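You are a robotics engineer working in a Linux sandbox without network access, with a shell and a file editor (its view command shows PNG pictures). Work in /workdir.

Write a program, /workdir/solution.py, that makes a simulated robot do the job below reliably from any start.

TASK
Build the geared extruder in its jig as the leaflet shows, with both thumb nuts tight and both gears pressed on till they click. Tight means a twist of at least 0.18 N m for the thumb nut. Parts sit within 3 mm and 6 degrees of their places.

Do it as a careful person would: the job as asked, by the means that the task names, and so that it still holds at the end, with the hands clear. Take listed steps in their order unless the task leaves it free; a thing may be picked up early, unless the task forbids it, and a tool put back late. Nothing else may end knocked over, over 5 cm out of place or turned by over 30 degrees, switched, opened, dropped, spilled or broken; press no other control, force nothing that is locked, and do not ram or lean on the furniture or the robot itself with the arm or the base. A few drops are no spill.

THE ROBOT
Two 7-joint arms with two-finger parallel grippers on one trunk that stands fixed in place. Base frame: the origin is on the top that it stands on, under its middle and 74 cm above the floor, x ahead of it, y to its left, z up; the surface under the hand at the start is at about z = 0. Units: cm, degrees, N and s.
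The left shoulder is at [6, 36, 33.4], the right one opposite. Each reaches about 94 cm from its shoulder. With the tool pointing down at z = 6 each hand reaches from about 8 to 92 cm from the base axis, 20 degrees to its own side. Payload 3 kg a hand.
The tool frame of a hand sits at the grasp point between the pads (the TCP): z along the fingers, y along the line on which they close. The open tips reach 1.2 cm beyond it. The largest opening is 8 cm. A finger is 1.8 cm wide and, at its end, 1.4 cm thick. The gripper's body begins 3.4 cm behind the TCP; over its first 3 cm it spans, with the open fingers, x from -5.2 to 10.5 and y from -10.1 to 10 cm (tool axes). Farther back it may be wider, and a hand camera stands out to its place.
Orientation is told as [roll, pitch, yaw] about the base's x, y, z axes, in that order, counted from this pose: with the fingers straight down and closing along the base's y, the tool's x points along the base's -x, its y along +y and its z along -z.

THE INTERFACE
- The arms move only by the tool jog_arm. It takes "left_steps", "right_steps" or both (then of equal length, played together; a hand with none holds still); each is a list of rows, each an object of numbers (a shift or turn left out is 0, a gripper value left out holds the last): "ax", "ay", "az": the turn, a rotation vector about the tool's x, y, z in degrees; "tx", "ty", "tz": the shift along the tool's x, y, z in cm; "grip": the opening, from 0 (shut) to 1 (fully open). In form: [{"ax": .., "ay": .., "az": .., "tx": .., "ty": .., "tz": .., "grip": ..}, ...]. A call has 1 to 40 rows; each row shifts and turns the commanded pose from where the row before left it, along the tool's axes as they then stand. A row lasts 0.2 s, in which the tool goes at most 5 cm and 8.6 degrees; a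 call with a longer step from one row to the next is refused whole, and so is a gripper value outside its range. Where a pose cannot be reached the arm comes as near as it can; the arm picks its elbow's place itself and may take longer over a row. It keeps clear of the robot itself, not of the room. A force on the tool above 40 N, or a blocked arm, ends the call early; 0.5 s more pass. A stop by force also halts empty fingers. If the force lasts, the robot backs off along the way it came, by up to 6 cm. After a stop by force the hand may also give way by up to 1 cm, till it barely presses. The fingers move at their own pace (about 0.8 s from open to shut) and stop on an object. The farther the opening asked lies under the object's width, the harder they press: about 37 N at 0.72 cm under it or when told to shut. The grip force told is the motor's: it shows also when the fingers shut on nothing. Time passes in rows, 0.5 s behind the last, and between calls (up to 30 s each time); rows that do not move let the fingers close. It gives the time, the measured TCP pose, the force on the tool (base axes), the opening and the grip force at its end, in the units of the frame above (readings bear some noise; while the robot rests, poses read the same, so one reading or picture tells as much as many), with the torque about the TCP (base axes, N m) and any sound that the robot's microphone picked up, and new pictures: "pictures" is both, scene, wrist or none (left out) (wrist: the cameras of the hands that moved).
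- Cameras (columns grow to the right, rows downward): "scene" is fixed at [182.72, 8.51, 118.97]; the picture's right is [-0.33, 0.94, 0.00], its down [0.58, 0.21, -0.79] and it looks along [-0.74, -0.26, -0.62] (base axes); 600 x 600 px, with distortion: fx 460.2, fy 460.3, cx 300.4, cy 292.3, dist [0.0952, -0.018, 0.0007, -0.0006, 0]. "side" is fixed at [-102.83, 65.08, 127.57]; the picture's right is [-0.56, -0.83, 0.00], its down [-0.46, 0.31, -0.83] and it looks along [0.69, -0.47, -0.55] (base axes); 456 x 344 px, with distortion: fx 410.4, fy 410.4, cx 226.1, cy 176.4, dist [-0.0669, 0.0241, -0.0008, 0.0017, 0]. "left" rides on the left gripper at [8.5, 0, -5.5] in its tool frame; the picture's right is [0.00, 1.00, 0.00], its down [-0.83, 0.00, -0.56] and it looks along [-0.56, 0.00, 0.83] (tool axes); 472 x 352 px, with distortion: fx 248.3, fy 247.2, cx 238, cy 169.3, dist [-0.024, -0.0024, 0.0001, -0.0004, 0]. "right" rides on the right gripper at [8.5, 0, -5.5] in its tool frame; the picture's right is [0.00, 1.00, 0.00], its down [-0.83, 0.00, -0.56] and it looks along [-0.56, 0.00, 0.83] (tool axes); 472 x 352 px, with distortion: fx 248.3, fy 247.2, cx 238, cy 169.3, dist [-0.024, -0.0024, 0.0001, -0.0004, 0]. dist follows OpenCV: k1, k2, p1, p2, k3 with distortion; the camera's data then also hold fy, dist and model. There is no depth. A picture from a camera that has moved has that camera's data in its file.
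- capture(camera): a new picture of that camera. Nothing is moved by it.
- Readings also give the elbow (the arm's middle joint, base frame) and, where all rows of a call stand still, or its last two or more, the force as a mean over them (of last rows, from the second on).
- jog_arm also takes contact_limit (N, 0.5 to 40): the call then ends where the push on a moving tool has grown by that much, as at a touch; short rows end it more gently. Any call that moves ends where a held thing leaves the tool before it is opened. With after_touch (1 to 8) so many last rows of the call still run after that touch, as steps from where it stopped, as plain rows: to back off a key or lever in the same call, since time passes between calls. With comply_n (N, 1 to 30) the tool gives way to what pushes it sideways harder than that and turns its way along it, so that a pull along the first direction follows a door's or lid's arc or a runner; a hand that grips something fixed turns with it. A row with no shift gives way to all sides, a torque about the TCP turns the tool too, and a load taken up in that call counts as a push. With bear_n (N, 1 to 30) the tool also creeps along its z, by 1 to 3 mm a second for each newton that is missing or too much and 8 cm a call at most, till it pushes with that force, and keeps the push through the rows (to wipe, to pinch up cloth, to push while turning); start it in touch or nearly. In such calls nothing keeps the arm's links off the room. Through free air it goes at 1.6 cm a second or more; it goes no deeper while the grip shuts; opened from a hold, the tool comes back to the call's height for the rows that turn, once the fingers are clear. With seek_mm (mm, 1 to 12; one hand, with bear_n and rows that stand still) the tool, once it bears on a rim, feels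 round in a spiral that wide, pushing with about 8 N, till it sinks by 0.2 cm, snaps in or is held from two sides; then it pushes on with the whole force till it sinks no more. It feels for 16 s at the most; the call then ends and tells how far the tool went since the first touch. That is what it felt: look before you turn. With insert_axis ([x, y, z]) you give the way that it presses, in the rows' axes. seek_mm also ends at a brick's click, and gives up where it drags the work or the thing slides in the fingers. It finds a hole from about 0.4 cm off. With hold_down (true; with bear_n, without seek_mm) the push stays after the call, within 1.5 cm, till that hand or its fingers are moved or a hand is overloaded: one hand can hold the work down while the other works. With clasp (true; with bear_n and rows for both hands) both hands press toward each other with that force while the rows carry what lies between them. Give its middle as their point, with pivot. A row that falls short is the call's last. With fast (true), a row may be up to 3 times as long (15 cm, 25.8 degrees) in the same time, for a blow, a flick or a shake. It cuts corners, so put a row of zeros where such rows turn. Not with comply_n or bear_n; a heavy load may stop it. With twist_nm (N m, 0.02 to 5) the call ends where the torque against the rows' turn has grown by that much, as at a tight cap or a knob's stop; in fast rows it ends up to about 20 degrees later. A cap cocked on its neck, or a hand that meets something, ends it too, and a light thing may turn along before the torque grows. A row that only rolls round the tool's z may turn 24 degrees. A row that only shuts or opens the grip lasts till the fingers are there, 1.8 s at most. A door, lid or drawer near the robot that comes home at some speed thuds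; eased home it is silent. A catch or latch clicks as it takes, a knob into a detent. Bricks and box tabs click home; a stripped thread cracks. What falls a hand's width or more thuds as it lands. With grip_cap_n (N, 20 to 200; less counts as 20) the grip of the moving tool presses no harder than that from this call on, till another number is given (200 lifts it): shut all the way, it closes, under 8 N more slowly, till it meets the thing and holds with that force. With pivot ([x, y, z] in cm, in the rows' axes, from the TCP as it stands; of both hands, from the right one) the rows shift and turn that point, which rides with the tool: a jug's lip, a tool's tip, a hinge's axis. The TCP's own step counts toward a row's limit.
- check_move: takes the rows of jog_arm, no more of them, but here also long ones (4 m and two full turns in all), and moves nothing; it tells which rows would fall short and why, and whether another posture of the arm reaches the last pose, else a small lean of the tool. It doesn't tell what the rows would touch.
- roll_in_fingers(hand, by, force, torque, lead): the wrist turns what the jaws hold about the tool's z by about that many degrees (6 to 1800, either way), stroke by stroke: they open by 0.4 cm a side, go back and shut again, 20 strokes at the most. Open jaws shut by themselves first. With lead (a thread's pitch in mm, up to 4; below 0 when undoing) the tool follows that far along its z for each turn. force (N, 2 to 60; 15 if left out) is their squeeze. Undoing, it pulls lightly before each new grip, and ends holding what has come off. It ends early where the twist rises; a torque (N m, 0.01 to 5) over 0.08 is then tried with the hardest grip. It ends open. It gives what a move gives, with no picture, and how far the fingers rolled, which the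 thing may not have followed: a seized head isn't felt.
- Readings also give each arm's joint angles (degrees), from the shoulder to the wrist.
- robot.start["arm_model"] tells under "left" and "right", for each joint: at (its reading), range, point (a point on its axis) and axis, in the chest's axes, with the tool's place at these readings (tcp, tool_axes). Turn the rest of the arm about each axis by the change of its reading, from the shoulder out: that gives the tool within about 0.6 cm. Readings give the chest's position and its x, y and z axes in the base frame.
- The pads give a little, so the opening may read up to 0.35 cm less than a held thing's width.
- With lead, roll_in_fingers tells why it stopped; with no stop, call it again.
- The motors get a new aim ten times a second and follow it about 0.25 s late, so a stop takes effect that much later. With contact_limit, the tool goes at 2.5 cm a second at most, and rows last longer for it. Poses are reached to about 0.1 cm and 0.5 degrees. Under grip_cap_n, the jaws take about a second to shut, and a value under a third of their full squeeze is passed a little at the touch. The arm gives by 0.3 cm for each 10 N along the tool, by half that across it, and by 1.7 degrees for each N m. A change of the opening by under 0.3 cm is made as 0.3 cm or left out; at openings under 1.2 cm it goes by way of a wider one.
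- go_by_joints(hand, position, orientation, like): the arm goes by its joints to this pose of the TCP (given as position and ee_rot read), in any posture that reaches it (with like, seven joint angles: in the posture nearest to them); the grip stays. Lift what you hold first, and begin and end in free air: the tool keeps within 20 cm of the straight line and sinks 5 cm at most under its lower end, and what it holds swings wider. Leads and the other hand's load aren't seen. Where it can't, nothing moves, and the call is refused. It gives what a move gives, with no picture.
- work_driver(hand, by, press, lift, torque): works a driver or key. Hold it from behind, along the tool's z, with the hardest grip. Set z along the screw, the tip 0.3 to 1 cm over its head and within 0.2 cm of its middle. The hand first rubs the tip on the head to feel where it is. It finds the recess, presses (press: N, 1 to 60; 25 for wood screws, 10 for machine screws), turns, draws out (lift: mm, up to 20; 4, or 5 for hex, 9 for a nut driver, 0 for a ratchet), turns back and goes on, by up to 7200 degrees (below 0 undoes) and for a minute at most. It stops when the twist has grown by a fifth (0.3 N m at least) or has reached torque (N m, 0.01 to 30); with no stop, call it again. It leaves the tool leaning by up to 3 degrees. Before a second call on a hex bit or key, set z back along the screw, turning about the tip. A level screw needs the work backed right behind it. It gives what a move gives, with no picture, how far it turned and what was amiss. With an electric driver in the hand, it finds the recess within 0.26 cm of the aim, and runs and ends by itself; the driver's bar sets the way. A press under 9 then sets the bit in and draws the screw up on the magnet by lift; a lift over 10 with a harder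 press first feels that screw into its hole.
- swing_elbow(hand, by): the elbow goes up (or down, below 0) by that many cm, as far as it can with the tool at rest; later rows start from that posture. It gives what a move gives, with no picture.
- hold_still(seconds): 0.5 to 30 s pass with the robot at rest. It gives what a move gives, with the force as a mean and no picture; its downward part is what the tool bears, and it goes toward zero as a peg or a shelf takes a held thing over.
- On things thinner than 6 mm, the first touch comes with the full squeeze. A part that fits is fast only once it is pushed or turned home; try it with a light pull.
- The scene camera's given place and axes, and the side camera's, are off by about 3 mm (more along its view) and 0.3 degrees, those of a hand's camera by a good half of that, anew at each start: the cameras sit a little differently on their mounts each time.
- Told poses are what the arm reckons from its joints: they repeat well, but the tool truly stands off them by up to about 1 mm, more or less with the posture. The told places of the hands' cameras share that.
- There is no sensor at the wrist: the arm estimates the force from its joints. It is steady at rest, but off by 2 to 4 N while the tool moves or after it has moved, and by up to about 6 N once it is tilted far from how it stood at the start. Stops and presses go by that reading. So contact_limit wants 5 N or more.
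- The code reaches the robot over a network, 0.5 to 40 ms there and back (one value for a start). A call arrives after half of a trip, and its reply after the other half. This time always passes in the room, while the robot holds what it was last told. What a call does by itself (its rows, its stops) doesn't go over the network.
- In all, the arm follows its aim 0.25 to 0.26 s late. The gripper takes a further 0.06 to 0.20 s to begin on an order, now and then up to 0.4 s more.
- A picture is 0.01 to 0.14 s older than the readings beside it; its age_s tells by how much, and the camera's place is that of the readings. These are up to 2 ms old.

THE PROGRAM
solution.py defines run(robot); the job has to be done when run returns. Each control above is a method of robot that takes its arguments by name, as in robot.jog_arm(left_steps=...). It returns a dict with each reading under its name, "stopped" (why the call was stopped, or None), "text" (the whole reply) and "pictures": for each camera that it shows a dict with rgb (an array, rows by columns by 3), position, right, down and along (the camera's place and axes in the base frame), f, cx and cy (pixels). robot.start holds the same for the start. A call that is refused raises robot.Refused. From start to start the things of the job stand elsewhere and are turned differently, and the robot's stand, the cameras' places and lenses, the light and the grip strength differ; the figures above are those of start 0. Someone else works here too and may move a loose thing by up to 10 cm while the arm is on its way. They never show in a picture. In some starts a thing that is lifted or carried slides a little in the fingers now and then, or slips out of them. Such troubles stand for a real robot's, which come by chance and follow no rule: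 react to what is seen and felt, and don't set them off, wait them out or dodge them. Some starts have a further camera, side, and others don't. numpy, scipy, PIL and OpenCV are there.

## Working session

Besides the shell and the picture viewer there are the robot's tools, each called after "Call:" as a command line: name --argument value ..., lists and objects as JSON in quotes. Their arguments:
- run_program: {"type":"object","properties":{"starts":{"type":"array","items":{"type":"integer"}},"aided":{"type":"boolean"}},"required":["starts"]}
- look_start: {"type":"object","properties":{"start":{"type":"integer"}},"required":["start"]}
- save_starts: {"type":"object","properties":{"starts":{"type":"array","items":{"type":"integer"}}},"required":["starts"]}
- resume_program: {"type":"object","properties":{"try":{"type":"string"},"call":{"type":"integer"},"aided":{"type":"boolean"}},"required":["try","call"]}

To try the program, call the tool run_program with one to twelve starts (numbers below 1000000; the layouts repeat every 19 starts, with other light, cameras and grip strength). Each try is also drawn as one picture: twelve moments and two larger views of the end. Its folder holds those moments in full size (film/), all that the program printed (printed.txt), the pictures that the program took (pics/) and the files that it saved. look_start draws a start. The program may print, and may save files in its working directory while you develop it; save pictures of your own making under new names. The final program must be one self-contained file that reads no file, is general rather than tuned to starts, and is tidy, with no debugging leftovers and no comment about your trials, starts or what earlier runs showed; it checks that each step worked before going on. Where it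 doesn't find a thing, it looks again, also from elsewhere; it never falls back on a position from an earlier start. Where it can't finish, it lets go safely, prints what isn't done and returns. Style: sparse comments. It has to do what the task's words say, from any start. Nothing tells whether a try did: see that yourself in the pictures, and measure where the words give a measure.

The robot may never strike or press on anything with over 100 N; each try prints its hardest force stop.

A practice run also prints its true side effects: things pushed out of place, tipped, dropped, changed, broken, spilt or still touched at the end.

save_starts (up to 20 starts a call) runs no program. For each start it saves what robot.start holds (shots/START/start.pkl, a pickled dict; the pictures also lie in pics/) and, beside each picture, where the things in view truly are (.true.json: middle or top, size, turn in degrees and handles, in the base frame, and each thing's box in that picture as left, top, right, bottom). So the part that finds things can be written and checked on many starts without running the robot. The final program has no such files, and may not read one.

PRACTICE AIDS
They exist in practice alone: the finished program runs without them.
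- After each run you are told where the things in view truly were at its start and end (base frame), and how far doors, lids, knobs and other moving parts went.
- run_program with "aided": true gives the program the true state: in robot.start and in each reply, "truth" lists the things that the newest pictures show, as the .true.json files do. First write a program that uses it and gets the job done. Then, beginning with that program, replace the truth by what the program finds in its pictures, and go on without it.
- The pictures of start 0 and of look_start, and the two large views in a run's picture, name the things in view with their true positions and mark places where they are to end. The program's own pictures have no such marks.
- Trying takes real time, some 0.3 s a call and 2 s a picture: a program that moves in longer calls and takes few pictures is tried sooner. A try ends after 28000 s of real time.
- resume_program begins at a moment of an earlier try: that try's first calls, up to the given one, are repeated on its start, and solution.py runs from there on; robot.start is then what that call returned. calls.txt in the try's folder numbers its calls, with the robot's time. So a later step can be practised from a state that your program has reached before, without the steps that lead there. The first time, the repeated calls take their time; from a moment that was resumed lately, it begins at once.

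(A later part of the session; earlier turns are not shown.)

```bash
cd /workdir; cat dev/p4_world.py dev/p5_arm.py
```

```text
# ---------------------------------------------------------------- what is where

WANTED = (COVER, WHEEL, IDLER, GUIDE, BEARING, BEARING, SHAFT, PINION, SPRING, NUT, NUT, MOTOR)
HOLDERS = {BEARING: [(22.5, -9, 0.8), (28, -9, 0.8)], SHAFT: [(16.5, -9, 0.18)], COVER: [(0, -15, 1.0)]}
PATCHES = {WHEEL: (8, 70), IDLER: (1.5, 20), GUIDE: (0.5, 6), BEARING: (0.5, 4), SHAFT: (0.3, 2.5), PINION: (1.5, 9),
           SPRING: (0.6, 5), COVER: (15, 120), MOTOR: (0.5, 35), NUT: (1.5, 14)}


def find_frame(view):
    """The frame's pose and the score for it: it is the large grey thing on the wood."""
    found = []
    for place in view.blobs("grey", BOARD + DECK, 50, 220):
        sights = [Sight(view, FRAME, place, [])]
        shifts = lattice((3.5, 3.5, 0), 0.25)
        tries = [match(sights, pose([*place[:2], BOARD], R), shifts) for R in FRAME.upright]
        found += [climb(sights, T, [EZ], [EX, EY], (2, 1)) for _, T in sorted(tries, key=lambda t: -t[0])[:4]]
    return best_of(found)


class Relief:
    """The height of whatever stands on the table, as it is and widened by each of the margins."""
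    CELL, CORNER, SIZE = 0.1, np.array([-10, -50]), np.array([1150, 900])
    MARGINS = (0, 1, 2, 4, 10)

    def __init__(self, bodies):
        heights = np.zeros(self.SIZE, np.float32)
        for radius, top in ((4.5, 6), (2.5, 99)):  # the robot's camera pole
            cv2.circle(heights, self.cell(np.zeros(2))[::-1].tolist(), int(radius / self.CELL), top, -1)
        for body in bodies:
            for solid in body.shape.solids:
                corners = apply(body.T, solid[2])
                (x0, y0), (x1, y1) = self.cell(corners.min(0)), self.cell(corners.max(0)) + 1
                eye = np.r_[corners.mean(0)[:2], 1e4]
                x, y = np.mgrid[x0:x1, y0:y1] * self.CELL
                rays = np.stack([x + self.CORNER[0], y + self.CORNER[1], 0 * x], -1) - eye
                hit = body.shape.cast(apply(inv(body.T), eye), rays @ body.T[:3, :3], solid)[..., 0]
                heights[x0:x1, y0:y1] = np.maximum(heights[x0:x1, y0:y1], eye[2] * (1 - hit))
        self.maps = [heights]
        for more in np.diff(self.MARGINS):
            self.maps.append(cv2.dilate(self.maps[-1], disc(more)))

    def cell(self, points):
        return np.rint((points[..., :2] - self.CORNER) / self.CELL).astype(int).clip(0, self.SIZE - 1)

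    def lifts(self, points):
        """For each margin, how far each set of points has to be raised to be clear."""
        x, y = np.moveaxis(self.cell(points), -1, 0)
        return np.array([(heights[x, y] - points[..., 2]).max(-1) for heights in self.maps])

    def to_rest(self, points):
        """How far a thing has to be raised so as neither to float nor to be sunk in the table or the board."""
        ground = min(self.maps[0][tuple(self.cell(points).T)].min(), BOARD)
        return np.clip(0, ground - points[:, 2].min() - 0.1, self.lifts(points)[2] + 0.1)


class World:
    def __init__(self, kit):
        self.frame, self.board = Body(FRAME, kit), Body(KIT_BOARD, kit)
        self.leaflet = Body(LEAFLET, kit @ pose((0, -27, -0.4)))
        self.parts = []

    def bodies(self, *but):
        return [b for b in [self.frame, self.board, self.leaflet] + self.parts if b not in but]

    def relief(self, *but):
        return Relief(self.bodies(*but))

    def loose(self, kind=None):
        return [p for p in self.parts if p.seat is None and kind in (None, p.kind)]

    def move_kit(self, T):
        self.frame.T = T
        for part in self.parts:
            if part.seat is not None:
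                part.T = T @ part.seat

    def beyond_board(self, place):
        x, y, _ = apply(inv(self.board.T), place)
        return max(abs(x) - 34, abs(y + 7.5) - 17)

    @staticmethod
    def resting(kind, place, R, ground):
        """The part with its middle over this place, lying on the ground."""
        T = pose(place - R @ kind.shape.middle(), R)
        return shifted(T, EZ * (ground - apply(T, kind.shape.corners)[:, 2].min()))

    def sights(self, views, kind, place, *but):
        opaque = [b for b in self.bodies(*but) if b.kind is not COVER]
        return [Sight(v, kind, place, opaque) for v in views if v.shows(v.project(place)) and v.depth(place) > 3]

    def hidden_share(self, part, eye):
        """How much of the part other things hide from this eye."""
        points = apply(part.T, thinned(part.shape.wire, 24))
        near = [b for b in self.bodies(part, self.board) if b.kind is not COVER
                and norm(b.middle() - part.middle()) < b.shape.radius() + 6]
        hidden = [b.shape.hides(apply(inv(b.T), points), apply(inv(b.T), eye)) for b in near]
        return np.any(hidden, 0).mean()

    def fit_furniture(self, views):
        sights = [Sight(v, KIT_BOARD, self.board.middle(), [self.frame]) for v in views]
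        self.board.T = refine(sights, self.board.T, spread=(0.3, 0.3, 0.02, 0.01, 0.01, 1), reaches=(4, 3, 2, 2))
        sights = [Sight(v, LEAFLET, self.leaflet.middle(), []) for v in views]
        for reach, step in ((8, 0.4), (2, 0.2)):
            shifts = lattice((reach, reach / 2, 0), step) @ self.board.T[:3, :3].T
            yaws = np.arange(-4, 4.1) * reach / 8
            self.leaflet.T = best_of(match(sights, self.leaflet.T @ pose(yaw=a), shifts) for a in yaws)[1]
        self.leaflet.T = refine(sights, self.leaflet.T, spread=(3, 3, 0.02, 0.02, 0.02, 3), reaches=(9, 7, 5, 4, 3, 2))

    def track(self, body, views, reach=0.3, turn=0.1):
        """Follows a small sideways shift of a body; gives the score and the pose."""
        sights = self.sights(views, body.kind, body.middle(), body)
        if not sights:
            return 0.0, body.T
        _, T = match(sights, body.T, lattice((reach, reach, 0), 0.05))
        T = refine(sights, T, body.T, (reach / 6, reach / 6, 0.001, 0.005, 0.005, turn), reaches=(3, 2, 2, 1.5))
        return match(sights, T)[0], T

    def follow_frame(self, views):
        score, T = self.track(self.frame, views)
        if score > FRAME.sure:
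            self.move_kit(T)

    def seeds(self, kind, views, relief, fallen):
        """Places where something of the kind's colour lies on the table, the board or the kit."""
        known = [b for b in self.bodies(self.board) if b.kind is not COVER]
        if fallen:
            known = [b for b in known if b.kind.colour in (None, kind.colour)]
        places = []
        for view in views:
            for end in view.blobs(kind.colour, 0.8, *PATCHES[kind], known):
                ray = np.linspace(view.T[:3, 3], end, 300)
                place = ray[np.argmax(relief.lifts(ray[:, None])[0] > -0.9)]
                if self.beyond_board(place) < 30 and all(norm(place - p) > 1 for p in places):
                    places.append(place)
        return places

    def spot(self, kind, views, dismissed=(), fallen=False):
        """The likeliest pose of a part of this kind that is not yet known, with its score."""
        others = [p.middle() for p in self.parts if p.kind is kind] + list(dismissed)
        best = 0.0, None
        for holder in HOLDERS.get(kind, ()):
            T = self.board.T @ pose(holder)
            place = apply(T, kind.shape.middle())
            sights = self.sights(views, kind, place)
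            if sights and all(norm(place - p) > 1.5 for p in others):
                best = best_of([best, match(sights, T, lattice((0.3, 0.3, 0), 0.06))])
        if best[0] > kind.sure:
            return 1.0, best[1]
        reach = 3.0 if kind is MOTOR else 0.8 + 0.25 * kind.shape.radius()
        relief = self.relief()
        for place in self.seeds(kind, views, relief, fallen):
            nearest = sorted(views, key=lambda v: norm(v.project(place) - v.centre))[:3]
            sights = self.sights(nearest, kind, place)
            shifts = lattice((reach, reach, 0.45 * (len(sights) > 1)), 0.15)
            turns = (kind.upright + kind.fallen * fallen) * bool(sights)
            tries = [match(sights, self.resting(kind, place, R, place[2] - 0.85), shifts) for R in turns]
            for score, T in sorted(tries, key=lambda t: -t[0])[:2]:
                if score > 0.6 * max(best[0], kind.sure):
                    score, T = climb(sights, T, [EX, EY, EZ], [EX, EY, EZ][:1 + min(len(sights), 2)], (14, 7))
                    if all(norm(apply(T, kind.shape.middle()) - p) > 1.5 for p in others):
                        unsupported = abs(relief.lifts(apply(T, kind.shape.wire))[0])
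                        seen = max(sight.share(T) for sight in sights)
                        best = best_of([best, (score * ramp(unsupported, 2.5, 0.7) * ramp(seen, 0, 0.55), T)])
        return best

    def examine(self, part, views):
        """The part's pose in close views, with the score for it."""
        kind, sights = part.kind, self.sights(views, part.kind, part.middle(), part)
        if not sights:
            return 0.0, part.T
        relief = self.relief(part)

        def fits(start, turns, reach):
            shifts = lattice((reach, reach, 0.35 * reach), reach / 8)
            _, T = best_of(match(sights, turned(kind.shape, start, R), shifts) for R in turns)
            free = refine(sights, climb(sights, T, [EX, EY, EZ], [EX, EY, EZ], (12, 5))[1])
            flat = refine(sights, kind.levelled(free), spread=(1, 1, 1, 0.01, 0.01, 10))
            lying = shifted(flat, EZ * relief.to_rest(apply(flat, kind.shape.wire)))
            _, lying = match(sights, lying, lattice((0.5, 0.5, 0), 0.05))
            lying = refine(sights, lying, spread=(1, 1, 0.001, 0.01, 0.01, 10))
            for T, doubt in ((flat, 0), (lying, 0.01), (free, 0.02 + (norm(rotvec(flat @ inv(free))[:2]) < 4))):
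                doubt += (0.25 if part.worked else 0.08 if kind is NUT else 0.01) * (kind.tilt(T, part.T) > 135)
                doubt += 0.3 * min(abs(relief.to_rest(apply(T, kind.shape.wire))), 0.4)
                yield match(sights, T)[0] - doubt, T

        groups = [turns for turns in ([part.T[:3, :3]], kind.upright, kind.fallen) if turns]
        found = [fit for turns in groups for fit in fits(part.T, turns, 0.8)]
        score, T = best_of(found)
        if score < 2.2 * kind.sure:
            groups += [[rot(S[:3, 0] * lean) @ T[:3, :3] for S in spins(12)] for lean in (25, 50)]
            found += [(score - 0.02, T) for turns in groups[1:] for score, T in fits(part.T, turns, 1.5)]
        if len(kind.alike) == 1:
            found += [fit for T in best_of(found)[1] @ kind.shape.half_turns() for fit in fits(T, [T[:3, :3]], 0.2)]
        return best_of(found)
# ---------------------------------------------------------------- the arms

CAMERA = np.array([8.5, 0, -5.5])
GAZE = np.array([-0.56, 0, 0.83])
ROW = ("tx", "ty", "tz", "ax", "ay", "az")
UPPER_ARM, FOREARM = 32.7, 39.3
OPEN = 8.0
TOUCH = 6.0


class Mishap(Exception):
    """Something did not work, and can be tried again."""


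def tool_axes(yaw, pitch=0.0):
    return rot(EZ * yaw) @ rot(EY * pitch) @ DOWN


def camera_pose(place, R):
    return pose(np.asarray(place, float) - R @ CAMERA, R)


def surface(x0, x1, y0, y1, z0, z1, step):
    """Points on the sides of a box in the tool's axes, and on its face toward the finger tips."""
    x, y, z = np.meshgrid(*(np.linspace(a, b, 2 + int((b - a) / step)) for a, b in ((x0, x1), (y0, y1), (z0, z1))))
    return np.stack([x, y, z], -1)[(x == x0) | (x == x1) | (y == y0) | (y == y1) | (z == z1)]


PALM = np.concatenate([surface(-2, 2, -10.2, 10.2, -3.6, -3.4, 0.9), surface(-3, 3, -10.3, 10.3, -9, -5, 2),
                       surface(-5.2, -2.9, -2, 2, -6, -4.3, 0.9), surface(7.2, 10.7, -2, 2, -8, -4.7, 0.9),
                       surface(-6, 7, -6, 6, -20, -10, 3)])


@lru_cache(None)
def finger_points(width, gap):
    """Points on the room that the fingers take between these openings."""
    x, share, z = surface(-1, 1, 0, 2, -2.7, 1.2, 0.36).T
    back = ramp(z, 1.2, -2.2)
    y = width / 2 + share / 2 * ((gap - width) / 2 + 1.45 + 1.2 * back)
    half = np.c_[x * (0.87 + 0.18 * back), y, z]
    return np.r_[half, half * [1, -1, 1]]


def eased(n):
    """Shares of a way for about n rows that start and end gently."""
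    rows = np.arange(int(np.ceil(n)) + 3 if n > 1 else 1 + int(3 * n))
    speed = np.minimum(np.minimum(rows + 1, rows[::-1] + 0.5), 3)
    return np.cumsum(speed) / speed.sum()


class Arm:
    def __init__(self, robot, side):
        self.robot, self.side = robot, side
        self.sign = 1 if side == "left" else -1
        self.shoulder = np.array([6, 36 * self.sign, 33.4])
        self.home = pose((50, 44 * self.sign, 34), DOWN)
        self.calibrated, self.woods = False, []
        self.load = self.held = self.width = None  # the part in the fingers, its pose in the tool's axes, its width
        self.clicked = False
        self.read(robot.start)
        self.posture = self.joints
        self.mount = inv(self.T) @ camera_of(robot.start["pictures"][side])

    def read(self, reply):
        position, angles, self.gap = (reply[f"{self.side}_{k}"] for k in ("position", "ee_rot", "finger_gap"))
        self.T = pose(position, Rotation.from_euler("xyz", angles, degrees=True).as_matrix() @ DOWN)
        self.force, self.torque = (np.array(reply[f"{self.side}_{k}"]) for k in ("ft_force", "wrist_torque"))
        self.elbow, self.joints = reply[f"{self.side}_elbow"], reply[f"{self.side}_joint angles"]
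        self.clicked |= any(sound in str(reply.get("heard")) for sound in ("snap", "click"))
        if self.load:
            self.load.T = self.T @ self.held
            if self.gap < max(self.width - 0.45, 0.1):
                self.load = None
                raise Mishap("it slipped out of the fingers")
        return reply

    def _wrist(self, tools):
        """The wrist's middle, and the direction from it to the hand's axis."""
        along = tools[..., :3, 2]
        out = tools[..., :3, 3] - 20.7 * along - self.shoulder
        across = unit(out - along * np.sum(out * along, -1)[..., None])
        return self.shoulder + out - 8.8 * across, across

    def twist(self, tools):
        """The last joint's angle from the middle of its range."""
        x, y = (np.sum(self._wrist(tools)[1] * tools[..., :3, i], -1) for i in (0, 1))
        return wrap(np.degrees(np.arctan2(-y, -x)) + 45 * self.sign)

    def bend(self, tools):
        """How far the hand is bent inward and sideways from the forearm's line, with the elbow up."""
        out = self._wrist(tools)[0] - self.shoulder
        stretch, ahead = norm(out), unit(out * (1, 1, 0))
        corner = np.arccos(np.clip((stretch ** 2 + FOREARM ** 2 - UPPER_ARM ** 2) / (2 * stretch * FOREARM), -1, 1))
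        forearm = np.degrees(np.arccos(-out[..., 2] / stretch) - corner) - 12
        along = tools[..., :3, 2]
        hand = np.degrees(np.arctan2(np.sum(along * ahead, -1), -along[..., 2]))
        return forearm - hand, np.degrees(np.arcsin(np.abs(np.cross(ahead, along)[..., 2]).clip(0, 1)))

    def strain(self, tools):
        """A cost that grows toward the limits of the arm, and is infinite beyond them."""
        stretch, twist = norm(self._wrist(tools)[0] - self.shoulder), np.abs(self.twist(tools))
        inward, sideways = self.bend(tools)
        crossing = norm((tools[..., :3, 3] - self.shoulder * (1, -1, 1))[..., :2])
        cost = (ramp(stretch, 68, 71) + 4 * ramp(stretch, 71, 71.8) + ramp(twist, 120, 150) + twist / 500
                + 1.5 * ramp(inward, 10, -15) + 2 * ramp(crossing, 34, 26))
        steady = (inward > -15) & (sideways < np.maximum(1.5, 1.3 * (inward - 5)))
        apart = (crossing > 22) & (tools[..., 1, 3] * self.sign > -24)
        return np.where((stretch < 71.8) & (stretch > 24) & (twist < 150) & steady & apart, cost, np.inf)

    def wrist_points(self, tools):
        wrist, across = self._wrist(tools)
        axis = np.cross(tools[:, :3, 2], across)
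        grid = product(np.arange(-6, 12.1, 2), np.arange(-5, 5.1, 2))
        return np.stack([wrist + a * axis + b * across - 5.5 * EZ for a, b in grid], 1)

    def lifts(self, relief, tools, width, gap):
        """For each margin, how far the hand has to be raised from each pose to be clear."""
        bulk = np.concatenate([apply_each(tools, PALM), self.wrist_points(tools)], 1)
        return np.maximum(relief.lifts(apply_each(tools, finger_points(width, gap))), relief.lifts(bulk)[[3, 3, 3, 4, 4]])

    def way(self, start, end, stride=3.5):
        """Poses along a way that curves round the shoulder, on which the hand turns as its last joint allows."""
        ends = []
        for T in (start, end):
            x, y, z = T[:3, 3] - self.shoulder
            bearing = np.degrees(np.arctan2(y, x))
            R = rot(-EZ * bearing) @ T[:3, :3]
            lean, about = swing(-EZ, R[:, 2]), self.twist(T) - 45 * self.sign
            ends.append(np.r_[np.hypot(x, y), z, bearing, about + wrap(yaw_of(lean.T @ R @ DOWN) - about), rotvec(lean)])
        change, most = ends[1] - ends[0], np.abs(ends).max(0)
        sweep = np.radians(abs(change[2]))
        length = norm(np.r_[change[:2], most[0] * sweep])
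        angle = abs(change[2] + change[3]) + norm(change[4:]) + norm(most[4:]) * sweep
        return [pose(self.shoulder, yaw=bearing) @ pose((out, 0, z), rot(lean) @ tool_axes(yaw))
                for out, z, bearing, yaw, *lean in ends[0] + eased(max(length / stride, angle / 8))[:, None] * change]

    def raise_elbow(self):
        """Puts the elbow up again if it has wandered to a side."""
        out = unit(self._wrist(self.T)[0] - self.shoulder)
        aside = np.cross(out, self.elbow - self.shoulder)
        if angle_between(np.cross(out, EZ), aside) > 22 and norm(aside) > 4:
            self.read(self.robot.swing_elbow(hand=self.side, by=30))

    def untangle(self):
        """Goes back to the usual posture if the wrist has flipped over."""
        if abs(self.joints[4]) > 90:
            self.rise(max(0, 34 - self.T[2, 3]), 3)
            self.read(self.robot.go_by_joints(hand=self.side, position=self.home[:3, 3].tolist(),
                                              orientation=[0, 0, 0], like=self.posture))

    def jog(self, rows, **options):
        return self.read(self.robot.jog_arm(**{f"{self.side}_steps": rows}, **options))

    def follow(self, poses, **options):
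        steps = [inv(a) @ b for a, b in zip([self.T] + poses, poses)]
        rows = [dict(zip(ROW, np.r_[step[:3, 3], rotvec(step)].tolist())) for step in steps]
        for first in range(0, len(rows), 40):
            reply = self.jog(rows[first:first + 40], **options)
            if reply["stopped"]:
                break
        return reply

    def move(self, T, stride=3.5, **options):
        return self.follow(self.way(self.T, T, stride), **options)

    def feel(self, T, stride=0.4):
        """Moves slowly; tells whether it touched something on the way."""
        return bool(self.move(T, stride, contact_limit=TOUCH)["stopped"])

    def off(self, T):
        return norm(self.T[:3, 3] - T[:3, 3]) + 0.03 * norm(rotvec(inv(self.T) @ T))

    def settle(self, T):
        """Goes slowly to a pose, in a second go if the first falls short; tells whether nothing was in the way."""
        return not any(self.off(T) > 0.14 and self.feel(T) for _ in range(2))

    def rise(self, by, stride=0.6):
        goal = shifted(self.T, EZ * by)
        if all(self.move(goal, stride)["stopped"] for _ in range(3)):
            raise Mishap("the hand cannot be raised")

    def grip(self, gap, **options):
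        return self.jog([{"grip": float(np.clip(gap / OPEN, 0, 1))}, {}], **options)

    def look(self):
        picture = self.jog([{}], pictures="wrist")["pictures"][self.side]
        wood = wood_colour(picture["rgb"])
        if wood is not None:
            self.woods.append(wood)
        return View(picture, self.T, self.gap, self.mount, np.median(self.woods, 0) if self.woods else WOOD)
```

```bash
cd /workdir; cat dev/p6_plan.py; sed -n 1,290p dev/p7_job.py
```

```text
# ---------------------------------------------------------------- grasps

Plan = namedtuple("Plan", "cost arm index width gap pick relabel")
PALM_CORNERS = PALM[ConvexHull(PALM).vertices]
ROLLS = (0, -12, 12)  # the jaws square up a part that they meet this much askew


@lru_cache(None)
def grasps_of(kind):
    """The tool's poses in the part's axes, with the width and the cost of each."""
    found = []
    for middle, closing, width, half, cost in kind.grips:
        face = middle + lattice((1, 1, 1), 1 / 3) * half
        hand = np.r_[finger_points(width + 0.3, width + 0.3), PALM[PALM[:, 2] > -5]]
        options = []
        for side, angle in product((1, -1), range(0, 360, 15)):
            R = rot(closing * angle) @ np.c_[np.cross(EZ, closing * side), closing * side, -EZ]
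            for beyond, aside in product((-0.2, 0, 0.2, 0.4, 0.6, 0.85), (0, 0.3, -0.3, 0.6, -0.6)):
                G = pose(middle + R @ [aside, 0, beyond - 1.2], R)
                x, _, z = apply(inv(G), face).T
                covered = ramp(np.maximum(abs(x), abs(z - 0.35)), 0.95, 0.6).mean()
                if covered > 0.15 and kind.shape.distance(apply(G, hand)).min() > 0.05:
                    options.append((G, covered, cost + 0.5 * abs(aside)))
        most = max(covered for _, covered, _ in options)
        found += [(G, width, extra + 0.8 * (most / covered - 1)) for G, covered, extra in options]
    return [np.array(column) for column in zip(*found)]


def lean_of(tools):
    return np.degrees(np.arccos(np.clip(-tools[..., 2, 2], -1, 1)))


def crowding(lifts):
    """A cost for a hand that comes near things, infinite where it would touch them."""
    return np.where(lifts[1] < 0, np.array([1, 0.5, 1, 0.6, 0.3]) @ ramp(lifts, -0.12, 0.2), np.inf)


def plan_pick(part, grasps, widths, costs, arm, relief, shunned):
    """The cheapest of these grasps by which the arm can take the part, other than as it failed before."""
    starts = np.array([part.T @ S for S in part.kind.alike])
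    rolls = np.array([pose(EZ * 0.7, rot(EX * a)) @ pose(-EZ * 0.7) for a in ROLLS])
    picks = ((starts @ grasps[:, None])[:, :, None] @ rolls).reshape(len(grasps), -1, 4, 4)
    bounds = costs[:, None] + arm.strain(picks) + np.tile(np.abs(ROLLS) / 8, len(starts))
    bounds += np.where(lean_of(picks) < 62, 0.02 * lean_of(picks), np.inf)
    for T in shunned:
        bounds += 1.0 * (np.abs(picks - T)[..., :3, :3].max((-1, -2)) < 0.4)
    best = Plan(np.inf, *[None] * 6)
    for i in np.argsort(bounds.min(1)):
        for slack, extra in ((1.4, 0), (0.7, 0.5)):
            hopeful = np.flatnonzero(bounds[i] + extra < best.cost)
            if len(hopeful):
                gap = min(widths[i] + slack, OPEN)
                totals = bounds[i, hopeful] + extra + crowding(arm.lifts(relief, picks[i, hopeful], widths[i], gap))
                if totals.min() < best.cost:
                    j = hopeful[totals.argmin()]
                    S = part.kind.alike[j // len(ROLLS)]
                    best = Plan(totals.min(), arm, i, widths[i], gap, picks[i, j], S)
    return best


def plan_rests(kind, goals, worth, arm, relief):
    """For each grasp, the cost of setting the part down in the best of these poses, and that pose."""
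    grasps, widths, costs = grasps_of(kind)
    puts = goals @ grasps[:, None]
    totals = worth + arm.strain(puts) + np.where(lean_of(puts) < 62, 0.01 * lean_of(puts), np.inf)
    totals[(puts[..., 2, :3] @ PALM_CORNERS.T).min(-1) + puts[..., 2, 3] < BOARD] = np.inf
    for i in np.flatnonzero(np.isfinite(totals).any(1)):
        for few in np.split(np.argsort(totals[i])[:16], [4]):
            checked = totals[i, few] + crowding(arm.lifts(relief, puts[i, few], widths[i], widths[i] + 1))
            if np.isfinite(checked).any():
                break
        totals[i] = np.inf
        totals[i, few] = checked
    return costs + totals.min(1), goals[totals.argmin(1)]


def pushes(part, arm, relief):
    """Ways to slide the part with the shut fingers: the cost of then taking it, and the tool's first and last pose."""
    wire, middle = apply(part.T, part.shape.wire), part.middle()
    fingers = finger_points(0, 0)
    for bearing in range(0, 360, 30):
        axes, starts = rot(EZ * bearing), []
        along, across, up = ((wire - middle) @ axes).T
        for turn, pitch, aside in product(range(0, 360, 90), (0, -25, 20), (0, -0.9, 0.9)):
            points = fingers @ tool_axes(turn, pitch).T
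            low = points[:, 2].min()
            nose = points[points[:, 2] < low + np.ptp(up), 0].max()
            place = along[np.abs(across - aside) < 1.7].min(initial=0) - nose - 0.4, aside, up.min() + 0.2 - low
            starts.append((abs(aside) + abs(pitch) / 50, pose(middle, axes) @ pose(place, tool_axes(turn, pitch))))
        for far in (2.5, 5, 8, 11):
            shifts = np.arange(0, far + 0.6, 0.5)[:, None] * axes[:, 0]
            if relief.lifts(wire + shifts[2:-1, None])[0].max() > 0.3:
                break
            ways = np.array([[shifted(T, s) for s in shifts] for _, T in starts])
            costs = [extra + np.max(arm.strain(way) + crowding(arm.lifts(relief, way, 0, 0)))
                     for (extra, _), way in zip(starts, ways)]
            if np.isfinite(min(costs)):
                then = plan_pick(Body(part.kind, shifted(part.T, shifts[-2])), *grasps_of(part.kind), arm, relief, [])
                yield (min(then.cost, 30) + 0.5 * min(costs) + 0.05 * far, *ways[np.argmin(costs), [0, -1]])


# ---------------------------------------------------------------- the job

# seat: the part's place in the kit's axes; on: the step whose part it goes onto; entry: how high over the seat it
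# meets that; short: how high over the seat the fingers let go; width, yaws, tips: how they may hold it;
# press: the point on the part, the opening and the force with which the finger tips press it home.
Step = namedtuple("Step", "name kind seat on entry short width yaws tips press")
FIRM, LIGHT = 30, 12
STEPS = {step.name: step for step in (
    Step("motor", MOTOR, (MOTOR_X, 0, 0.5), None, 1.7, 0,
         4.2, (0, 180), [(0, 0, 2.2)], None),
    Step("shaft bearing", BEARING, (SHAFT_X, 0, DECK), None, 0.4, 0.1,
         2.4, (0,), [(0, 0, 0.4)], ((0, 0, 0.8), 1.2, FIRM)),
    Step("drive shaft", SHAFT, (SHAFT_X, 0, DECK), "shaft bearing", 0.8, 0,
         0.8, (0,), [(0, 0, 2.75)], None),
    Step("idler arm", IDLER, (*PIVOT, DECK), None, 1.5, 0.15,
         1.4, (90, -90), [(0, -0.35, 0.2)], ((0, 0.1, 0.8), 1.2, LIGHT)),
    Step("idler bearing", BEARING, (*np.add(PIVOT, IDLER_PIN), DECK + 0.8), "idler arm", 1.0, 0.42,
         2.4, (0,), [(0, 0, 0.3)], ((0, 0, 0.8), 1.2, FIRM)),
    Step("spring", SPRING, (-5.6, 2.0, DECK + 0.6), None, 1.05, 0.58,
         2.2, (-90,), [(0, 0.2, -0.05)], None),
    Step("filament guide", GUIDE, (*SOCKET, DECK), None, 0.5, 0.1,
         1.4, (-90, 90), [(0, -0.25, 1.5)], None),
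    Step("cover plate", COVER, (0, 0, POST_TOP), None, 2.7, 0,
         4.4, (0, 180), [(0.6, 0, -0.3), (0.6, 0, 0.15)], ((0.6, 0, 0.6), 2.5, LIGHT)),
    Step("first thumb nut", NUT, (STUDS_X[0], 0, COVER_TOP), None, 0.65, 0,
         2.6, (55,), [(0, 0, 0.3)], None),
    Step("second thumb nut", NUT, (STUDS_X[1], 0, COVER_TOP), None, 0.65, 0,
         2.6, (55,), [(0, 0, 0.3)], None),
    Step("small gear", PINION, (MOTOR_X, 0, 5.1), "motor", 1.8, 0.2,
         1.5, (0,), [(0, 0, 1.15)], ((0, 0, 2.1), 0, FIRM)),
    Step("large gear", WHEEL, (SHAFT_X, 0, 5.1), "drive shaft", 2.0, 0.2,
         2.4, (0,), [(0, 0, 1.15)], ((0, 0, 2.1), 1.2, FIRM)),
)}
# The leaflet's order. A step that is named again is looked over again, since later work can shift its part.
ORDER = ("motor", "shaft bearing", "drive shaft", "idler arm", "idler bearing", "idler arm", "spring",
         "filament guide", "cover plate", "first thumb nut", "second thumb nut", "filament guide",
         "small gear", "large gear", "filament guide")
LOCKING = {NUT: "is not tight", PINION: "has not clicked", WHEEL: "has not clicked"}
SNUG, TIGHT = 0.25, 0.4  # N m
STROKE, LEAD = 116, 0.1


def grasps_for(step):
    return np.array([pose(np.add(tips, EZ * 1.2), tool_axes(yaw)) for tips in step.tips for yaw in step.yaws])


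def sticks(step):
    """Whether the part, once started, would take the kit along if it were lifted."""
    return step.kind is BEARING or step.kind in LOCKING


def misfit(part, goal):
    """How far the part is from the goal: sideways, in height and in degrees, other than as it is free to turn."""
    point = np.zeros(3) if part.kind is IDLER else part.shape.middle()
    away = apply(part.T, point) - apply(goal, point)
    angle = part.kind.tilt(part.T, goal)
    if part.kind in (MOTOR, GUIDE, COVER):
        angle = min(norm(rotvec(inv(goal) @ part.T @ S)) for S in part.kind.alike)
    return norm(away[:2]), away[2], angle


class Builder:
    def __init__(self, robot):
        self.robot = robot
        self.arms = Arm(robot, "left"), Arm(robot, "right")
        self.world = None
        self.built, self.shunned = {}, []

    # ---- getting about

    def go(self, poses):
        reply = self.arm.follow(poses)
        if reply["stopped"] or self.arm.off(poses[-1]) > 1.5:
            raise Mishap(f"the arm did not get there ({reply['stopped']})")
        self.arm.raise_elbow()

    def travel(self, goal):
        """Goes up, across and down, high enough to clear any loose part wherever it has been put."""
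        arm, start = self.arm, self.arm.T
        relief = self.world.relief(arm.load) if self.world else Relief([])
        loose = [p for p in self.world.loose() if p is not arm.load] if self.world else []
        floor = max([apply(p.T, p.shape.corners)[:, 2].max() for p in loose if p.kind is not SHAFT], default=0)
        cargo = apply(arm.held, arm.load.shape.wire) if arm.load else EZ[None] * 1.2
        stride = 2.5 if arm.load else 4.0
        for height in np.arange(min(start[2, 3], goal[2, 3]), 50):
            high = [shifted(T, EZ * max(0, height - T[2, 3])) for T in (start, goal)]
            way = np.array(arm.way(*high, 0.8))
            lowest = apply_each(way, cargo)
            if max(arm.lifts(relief, way, 0, round(arm.gap, 1))[-1].max(), relief.lifts(lowest)[-1].max(),
                   floor - lowest[..., 2].min()) < -1:
                break
        corners = [start] + high + [goal]
        legs = [arm.way(a, b, stride) for a, b in zip(corners, corners[1:]) if not np.allclose(a, b)]
        self.go(sum(legs, []) or [goal])

    def use(self, arm):
        if arm is not self.arm:
            self.travel(self.arm.home)
            self.arm = arm
        if not arm.calibrated:
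            self.calibrate([])

    def look_from(self, tool):
        self.travel(tool)
        return self.arm.look()

    # ---- looking

    def calibrate(self, views):
        """Finds how the camera sits on the hand, from views all round the frame."""
        arm, frame = self.arm, self.world.frame
        views = list(views)
        for yaw, pitch in ((0, 25), (0, 0), (-90, 0), (-175, 0)):
            R = tool_axes(yaw * arm.sign, pitch)
            views.append(self.look_from(camera_pose(frame.middle() - 17 * R @ GAZE, R)))
        T, arm.mount = calibrate(views, frame.T, arm.mount)
        self.world.move_kit(T)
        arm.calibrated = True

    def wide_view(self, x, y):
        """A view from high over this point, or from as near to there as the arm gets."""
        options = list(product(range(-20, 21), (20, 10, 0)))
        tools = np.array([camera_pose((x + ahead, y, 29), tool_axes(0, pitch)) for ahead, pitch in options])
        costs = self.arm.strain(tools) + [abs(ahead) + 0.25 * (20 - pitch) for ahead, pitch in options]
        return self.look_from(tools[costs.argmin()])

    def survey_views(self, aside=0.0):
        x, y, _ = apply(self.world.board.T, (0, -6, 0))
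        return [self.wide_view(x + ahead, y + aside) for ahead in (-32, -14, 4, 21)]

    def find_kit(self):
        for arm in self.arms:
            arm.rise(max(0, arm.home[2, 3] - arm.T[2, 3]), 3.5)
        self.arms[1].move(self.arms[1].home)
        for x, y in ((40, 0), (50, 12), (30, 12), (45, -12)):
            overview = self.look_from(camera_pose((x, y, 42), tool_axes(0, 20)))
            score, T = find_frame(overview)
            if score > 0.3:
                break
        else:
            raise Mishap("the frame is not to be seen")
        world = self.world = World(T)
        self.calibrate([overview])
        world.board.T = world.frame.T
        views = self.survey_views()
        world.fit_furniture([overview] + views)
        for kind in WANTED:
            score, T = world.spot(kind, views)
            if score > 1.4 * kind.sure:
                world.parts.append(Body(kind, T))

    def viewpoints(self, arm, part):
        """The tool's poses from which the arm can see the part closely, with a cost for each."""
        place, near = part.middle(), 13.5 + 0.6 * part.shape.radius()
        outward = unit(np.cross(place - arm.shoulder, EZ))
        tools, costs = [], []
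        for yaw, lean, farther in product(range(0, 360, 20), (-20, 0, 15, 30), (0, 3, 7)):
            R = rot(outward * lean) @ tool_axes(yaw)
            eye = place - (near + farther) * R @ GAZE
            tools.append(camera_pose(eye, R))
            costs.append(0.015 * abs(lean) + 0.2 * farther + 2 * ramp(angle_between(R @ GAZE, -EZ), 40, 70)
                         + 4 * self.world.hidden_share(part, eye))
        tools = np.array(tools)
        clear = arm.lifts(self.world.relief(), tools, 0, OPEN)[-1] < -1
        return tools, np.where(clear, costs + arm.strain(tools), np.inf)

    def close_views(self, part):
        tools, costs = self.viewpoints(self.arm, part)
        if np.isfinite(costs).sum() < 4:
            self.use(self.arms[self.arm is self.arms[0]])
            tools, costs = self.viewpoints(self.arm, part)
        views = []
        for _ in range(2 * np.isfinite(costs).any()):
            best = np.argmin(costs + np.abs(self.arm.twist(tools) - self.arm.twist(self.arm.T)) / 150)
            try:
                views.append(self.look_from(tools[best]))
            except Mishap as mishap:
                print(f"Looking at the {part.kind.name}: {mishap}")
            costs = costs + 4 * ramp(norm(tools[:, :3, :3] @ GAZE - tools[best, :3, :3] @ GAZE), 0.7, 0)
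        return views

    def study(self, part):
        """Takes a close look at a part; tells whether it is there, and forgets it if not."""
        world, views = self.world, self.close_views(part)
        if norm(part.middle() - world.frame.middle()) < 9:
            world.follow_frame(views)
        score, T = world.examine(part, views)
        place = apply(T, part.shape.middle())
        needed = 1.5 if norm(place - part.middle()) > 0.8 else 1.2 if part.seat is None else 0.7
        twin = any(p.kind is part.kind and norm(p.middle() - place) < 0.6 for p in world.bodies(part))
        if score > needed * part.kind.sure and not twin:
            part.T = T
        else:
            world.parts.remove(part)
        return part in world.parts

    def search(self, kind, near=None):
        """Looks for a part round where it was last, and then all over the table."""
        def around():
            return [self.wide_view(max(near[0] - 6, 14), max(near[1], -6) + aside) for aside in (-5, 5)]

        looks = [partial(self.survey_views, aside) for aside in (7, -5, 20)]
        for look in looks if near is None else [around] + looks:
            views, dismissed = look(), []
            for _ in range(3):
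                score, T = self.world.spot(kind, views, dismissed, fallen=True)
                if score < 0.8 * kind.sure:
                    break
                part = Body(kind, T)
                self.world.parts.append(part)
                if self.study(part):
                    return part
                dismissed.append(part.middle())
        raise Mishap("it is not to be seen")

    # ---- planning

    def seat_of(self, step):
        frame = self.world.frame.T
        T = frame @ pose(step.seat)
        if step.on:
            place = apply(self.built[step.on].T, np.subtract(step.seat, STEPS[step.on].seat) + EZ * step.entry)
            T = shifted(T, (place - T[:3, 3]) * (1, 1, 0))
        if step.kind is WHEEL:  # its teeth go between those of the small gear
            phase = wrap(yaw_of(inv(frame) @ self.built["small gear"].T), PINION.period)
            T = T @ pose(yaw=-phase * WHEEL.period / PINION.period)
        return T @ pose(yaw=-1.0 * (step.kind is IDLER))

    def entered(self, part, step):
        aside, proud, angle = misfit(part, self.seat_of(step))
        return aside < 0.6 and -0.6 < proud < step.entry + 0.25 and angle < 45

    def free_places(self, part):
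        """A few clear patches of the board on which to set a part down, the best first."""
        relief, radius = self.world.relief(part), part.shape.radius()
        places = apply(self.world.board.T, lattice((25, 10, 0), 1) + (0, -3, 0))
        around = places[:, None] + lattice((11, 11, 0), 0.5)
        heights, away = relief.maps[3][tuple(relief.cell(around).T)].T - BOARD, norm(around - places[:, None])
        room, headroom = (np.where(blocked, away, 11).min(1) for blocked in (np.abs(heights) > 0.2, heights > 4.5))
        merit, found = room.clip(0, radius + 4) + 0.25 * headroom - 0.03 * norm(places - part.middle()), []
        for _ in range(3):
            found.append(places[merit.argmax()])
            merit = merit - 9 * (norm(places - found[-1]) < 9)
        return found

    def plan_direct(self, part, step, arms, relief):
        """The best way to take the part as the step needs it held."""
        grasps, plans = grasps_for(step), []
        for arm in arms:
            costs = arm.strain(self.seat_of(step) @ grasps) + 0.3 * np.arange(len(grasps)) + self.bother(arm)
            plans.append(plan_pick(part, grasps, [step.width] * len(grasps), costs, arm, relief, self.shunned))
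        return min(plans, key=lambda plan: plan.cost)

    def bother(self, arm):
        return 0.6 * (arm is not self.arm) + 0.3 * (not arm.calibrated)

    def plan(self, part, step, arms):
        """How to take the part, the grasp, and where to set it down first if it cannot be taken as the step needs."""
        relief, kind, stages = self.world.relief(part), part.kind, []

        def cheapest(body, takers):
            plan = self.plan_direct(body, step, takers, relief)
            options = [(plan, grasps_for(step)[plan.index or 0], None)]
            for arm, costs, goals in (stage for stage in stages if stage[0] in takers):
                plan = plan_pick(body, *grasps_of(kind)[:2], costs, arm, relief, self.shunned)
                options.append((plan, grasps_of(kind)[0][plan.index or 0], goals[plan.index or 0]))
            return min(options, key=lambda option: option[0].cost)

        def worth(T):
            uneven = relief.lifts(apply(T, kind.shape.wire))[2] > 0.15
            return 99 if uneven else min(cheapest(Body(kind, T), self.arms)[0].cost, 99)

        def goals_for(rests, leans):
            return np.array([World.resting(kind, place, S[:3, :3] @ lean @ R, BOARD)
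                             for place, R, S, lean in product(self.free_places(part), rests, spins(12), leans)])

        best = cheapest(part, arms)
        for rests, enough in ((kind.rests[:1], 2.5), (kind.rests, 15)):
            if best[0].cost > enough:
                worths = [worth(T) + 0.6 * enough for T in goals_for(rests, [np.eye(3)])]
                for leans, extra in (([np.eye(3)], 0), (kind.leans, 5)):
                    if leans and best[0].cost > enough + extra:
                        goals = goals_for(rests, leans)
                        costs = np.repeat(worths, len(leans)) + extra + np.linspace(0, 0.6, len(goals))
                        for arm in self.arms:
                            stages.append((arm, *plan_rests(kind, goals, costs + self.bother(arm), arm, relief)))
                        best = cheapest(part, arms)
        return best
```

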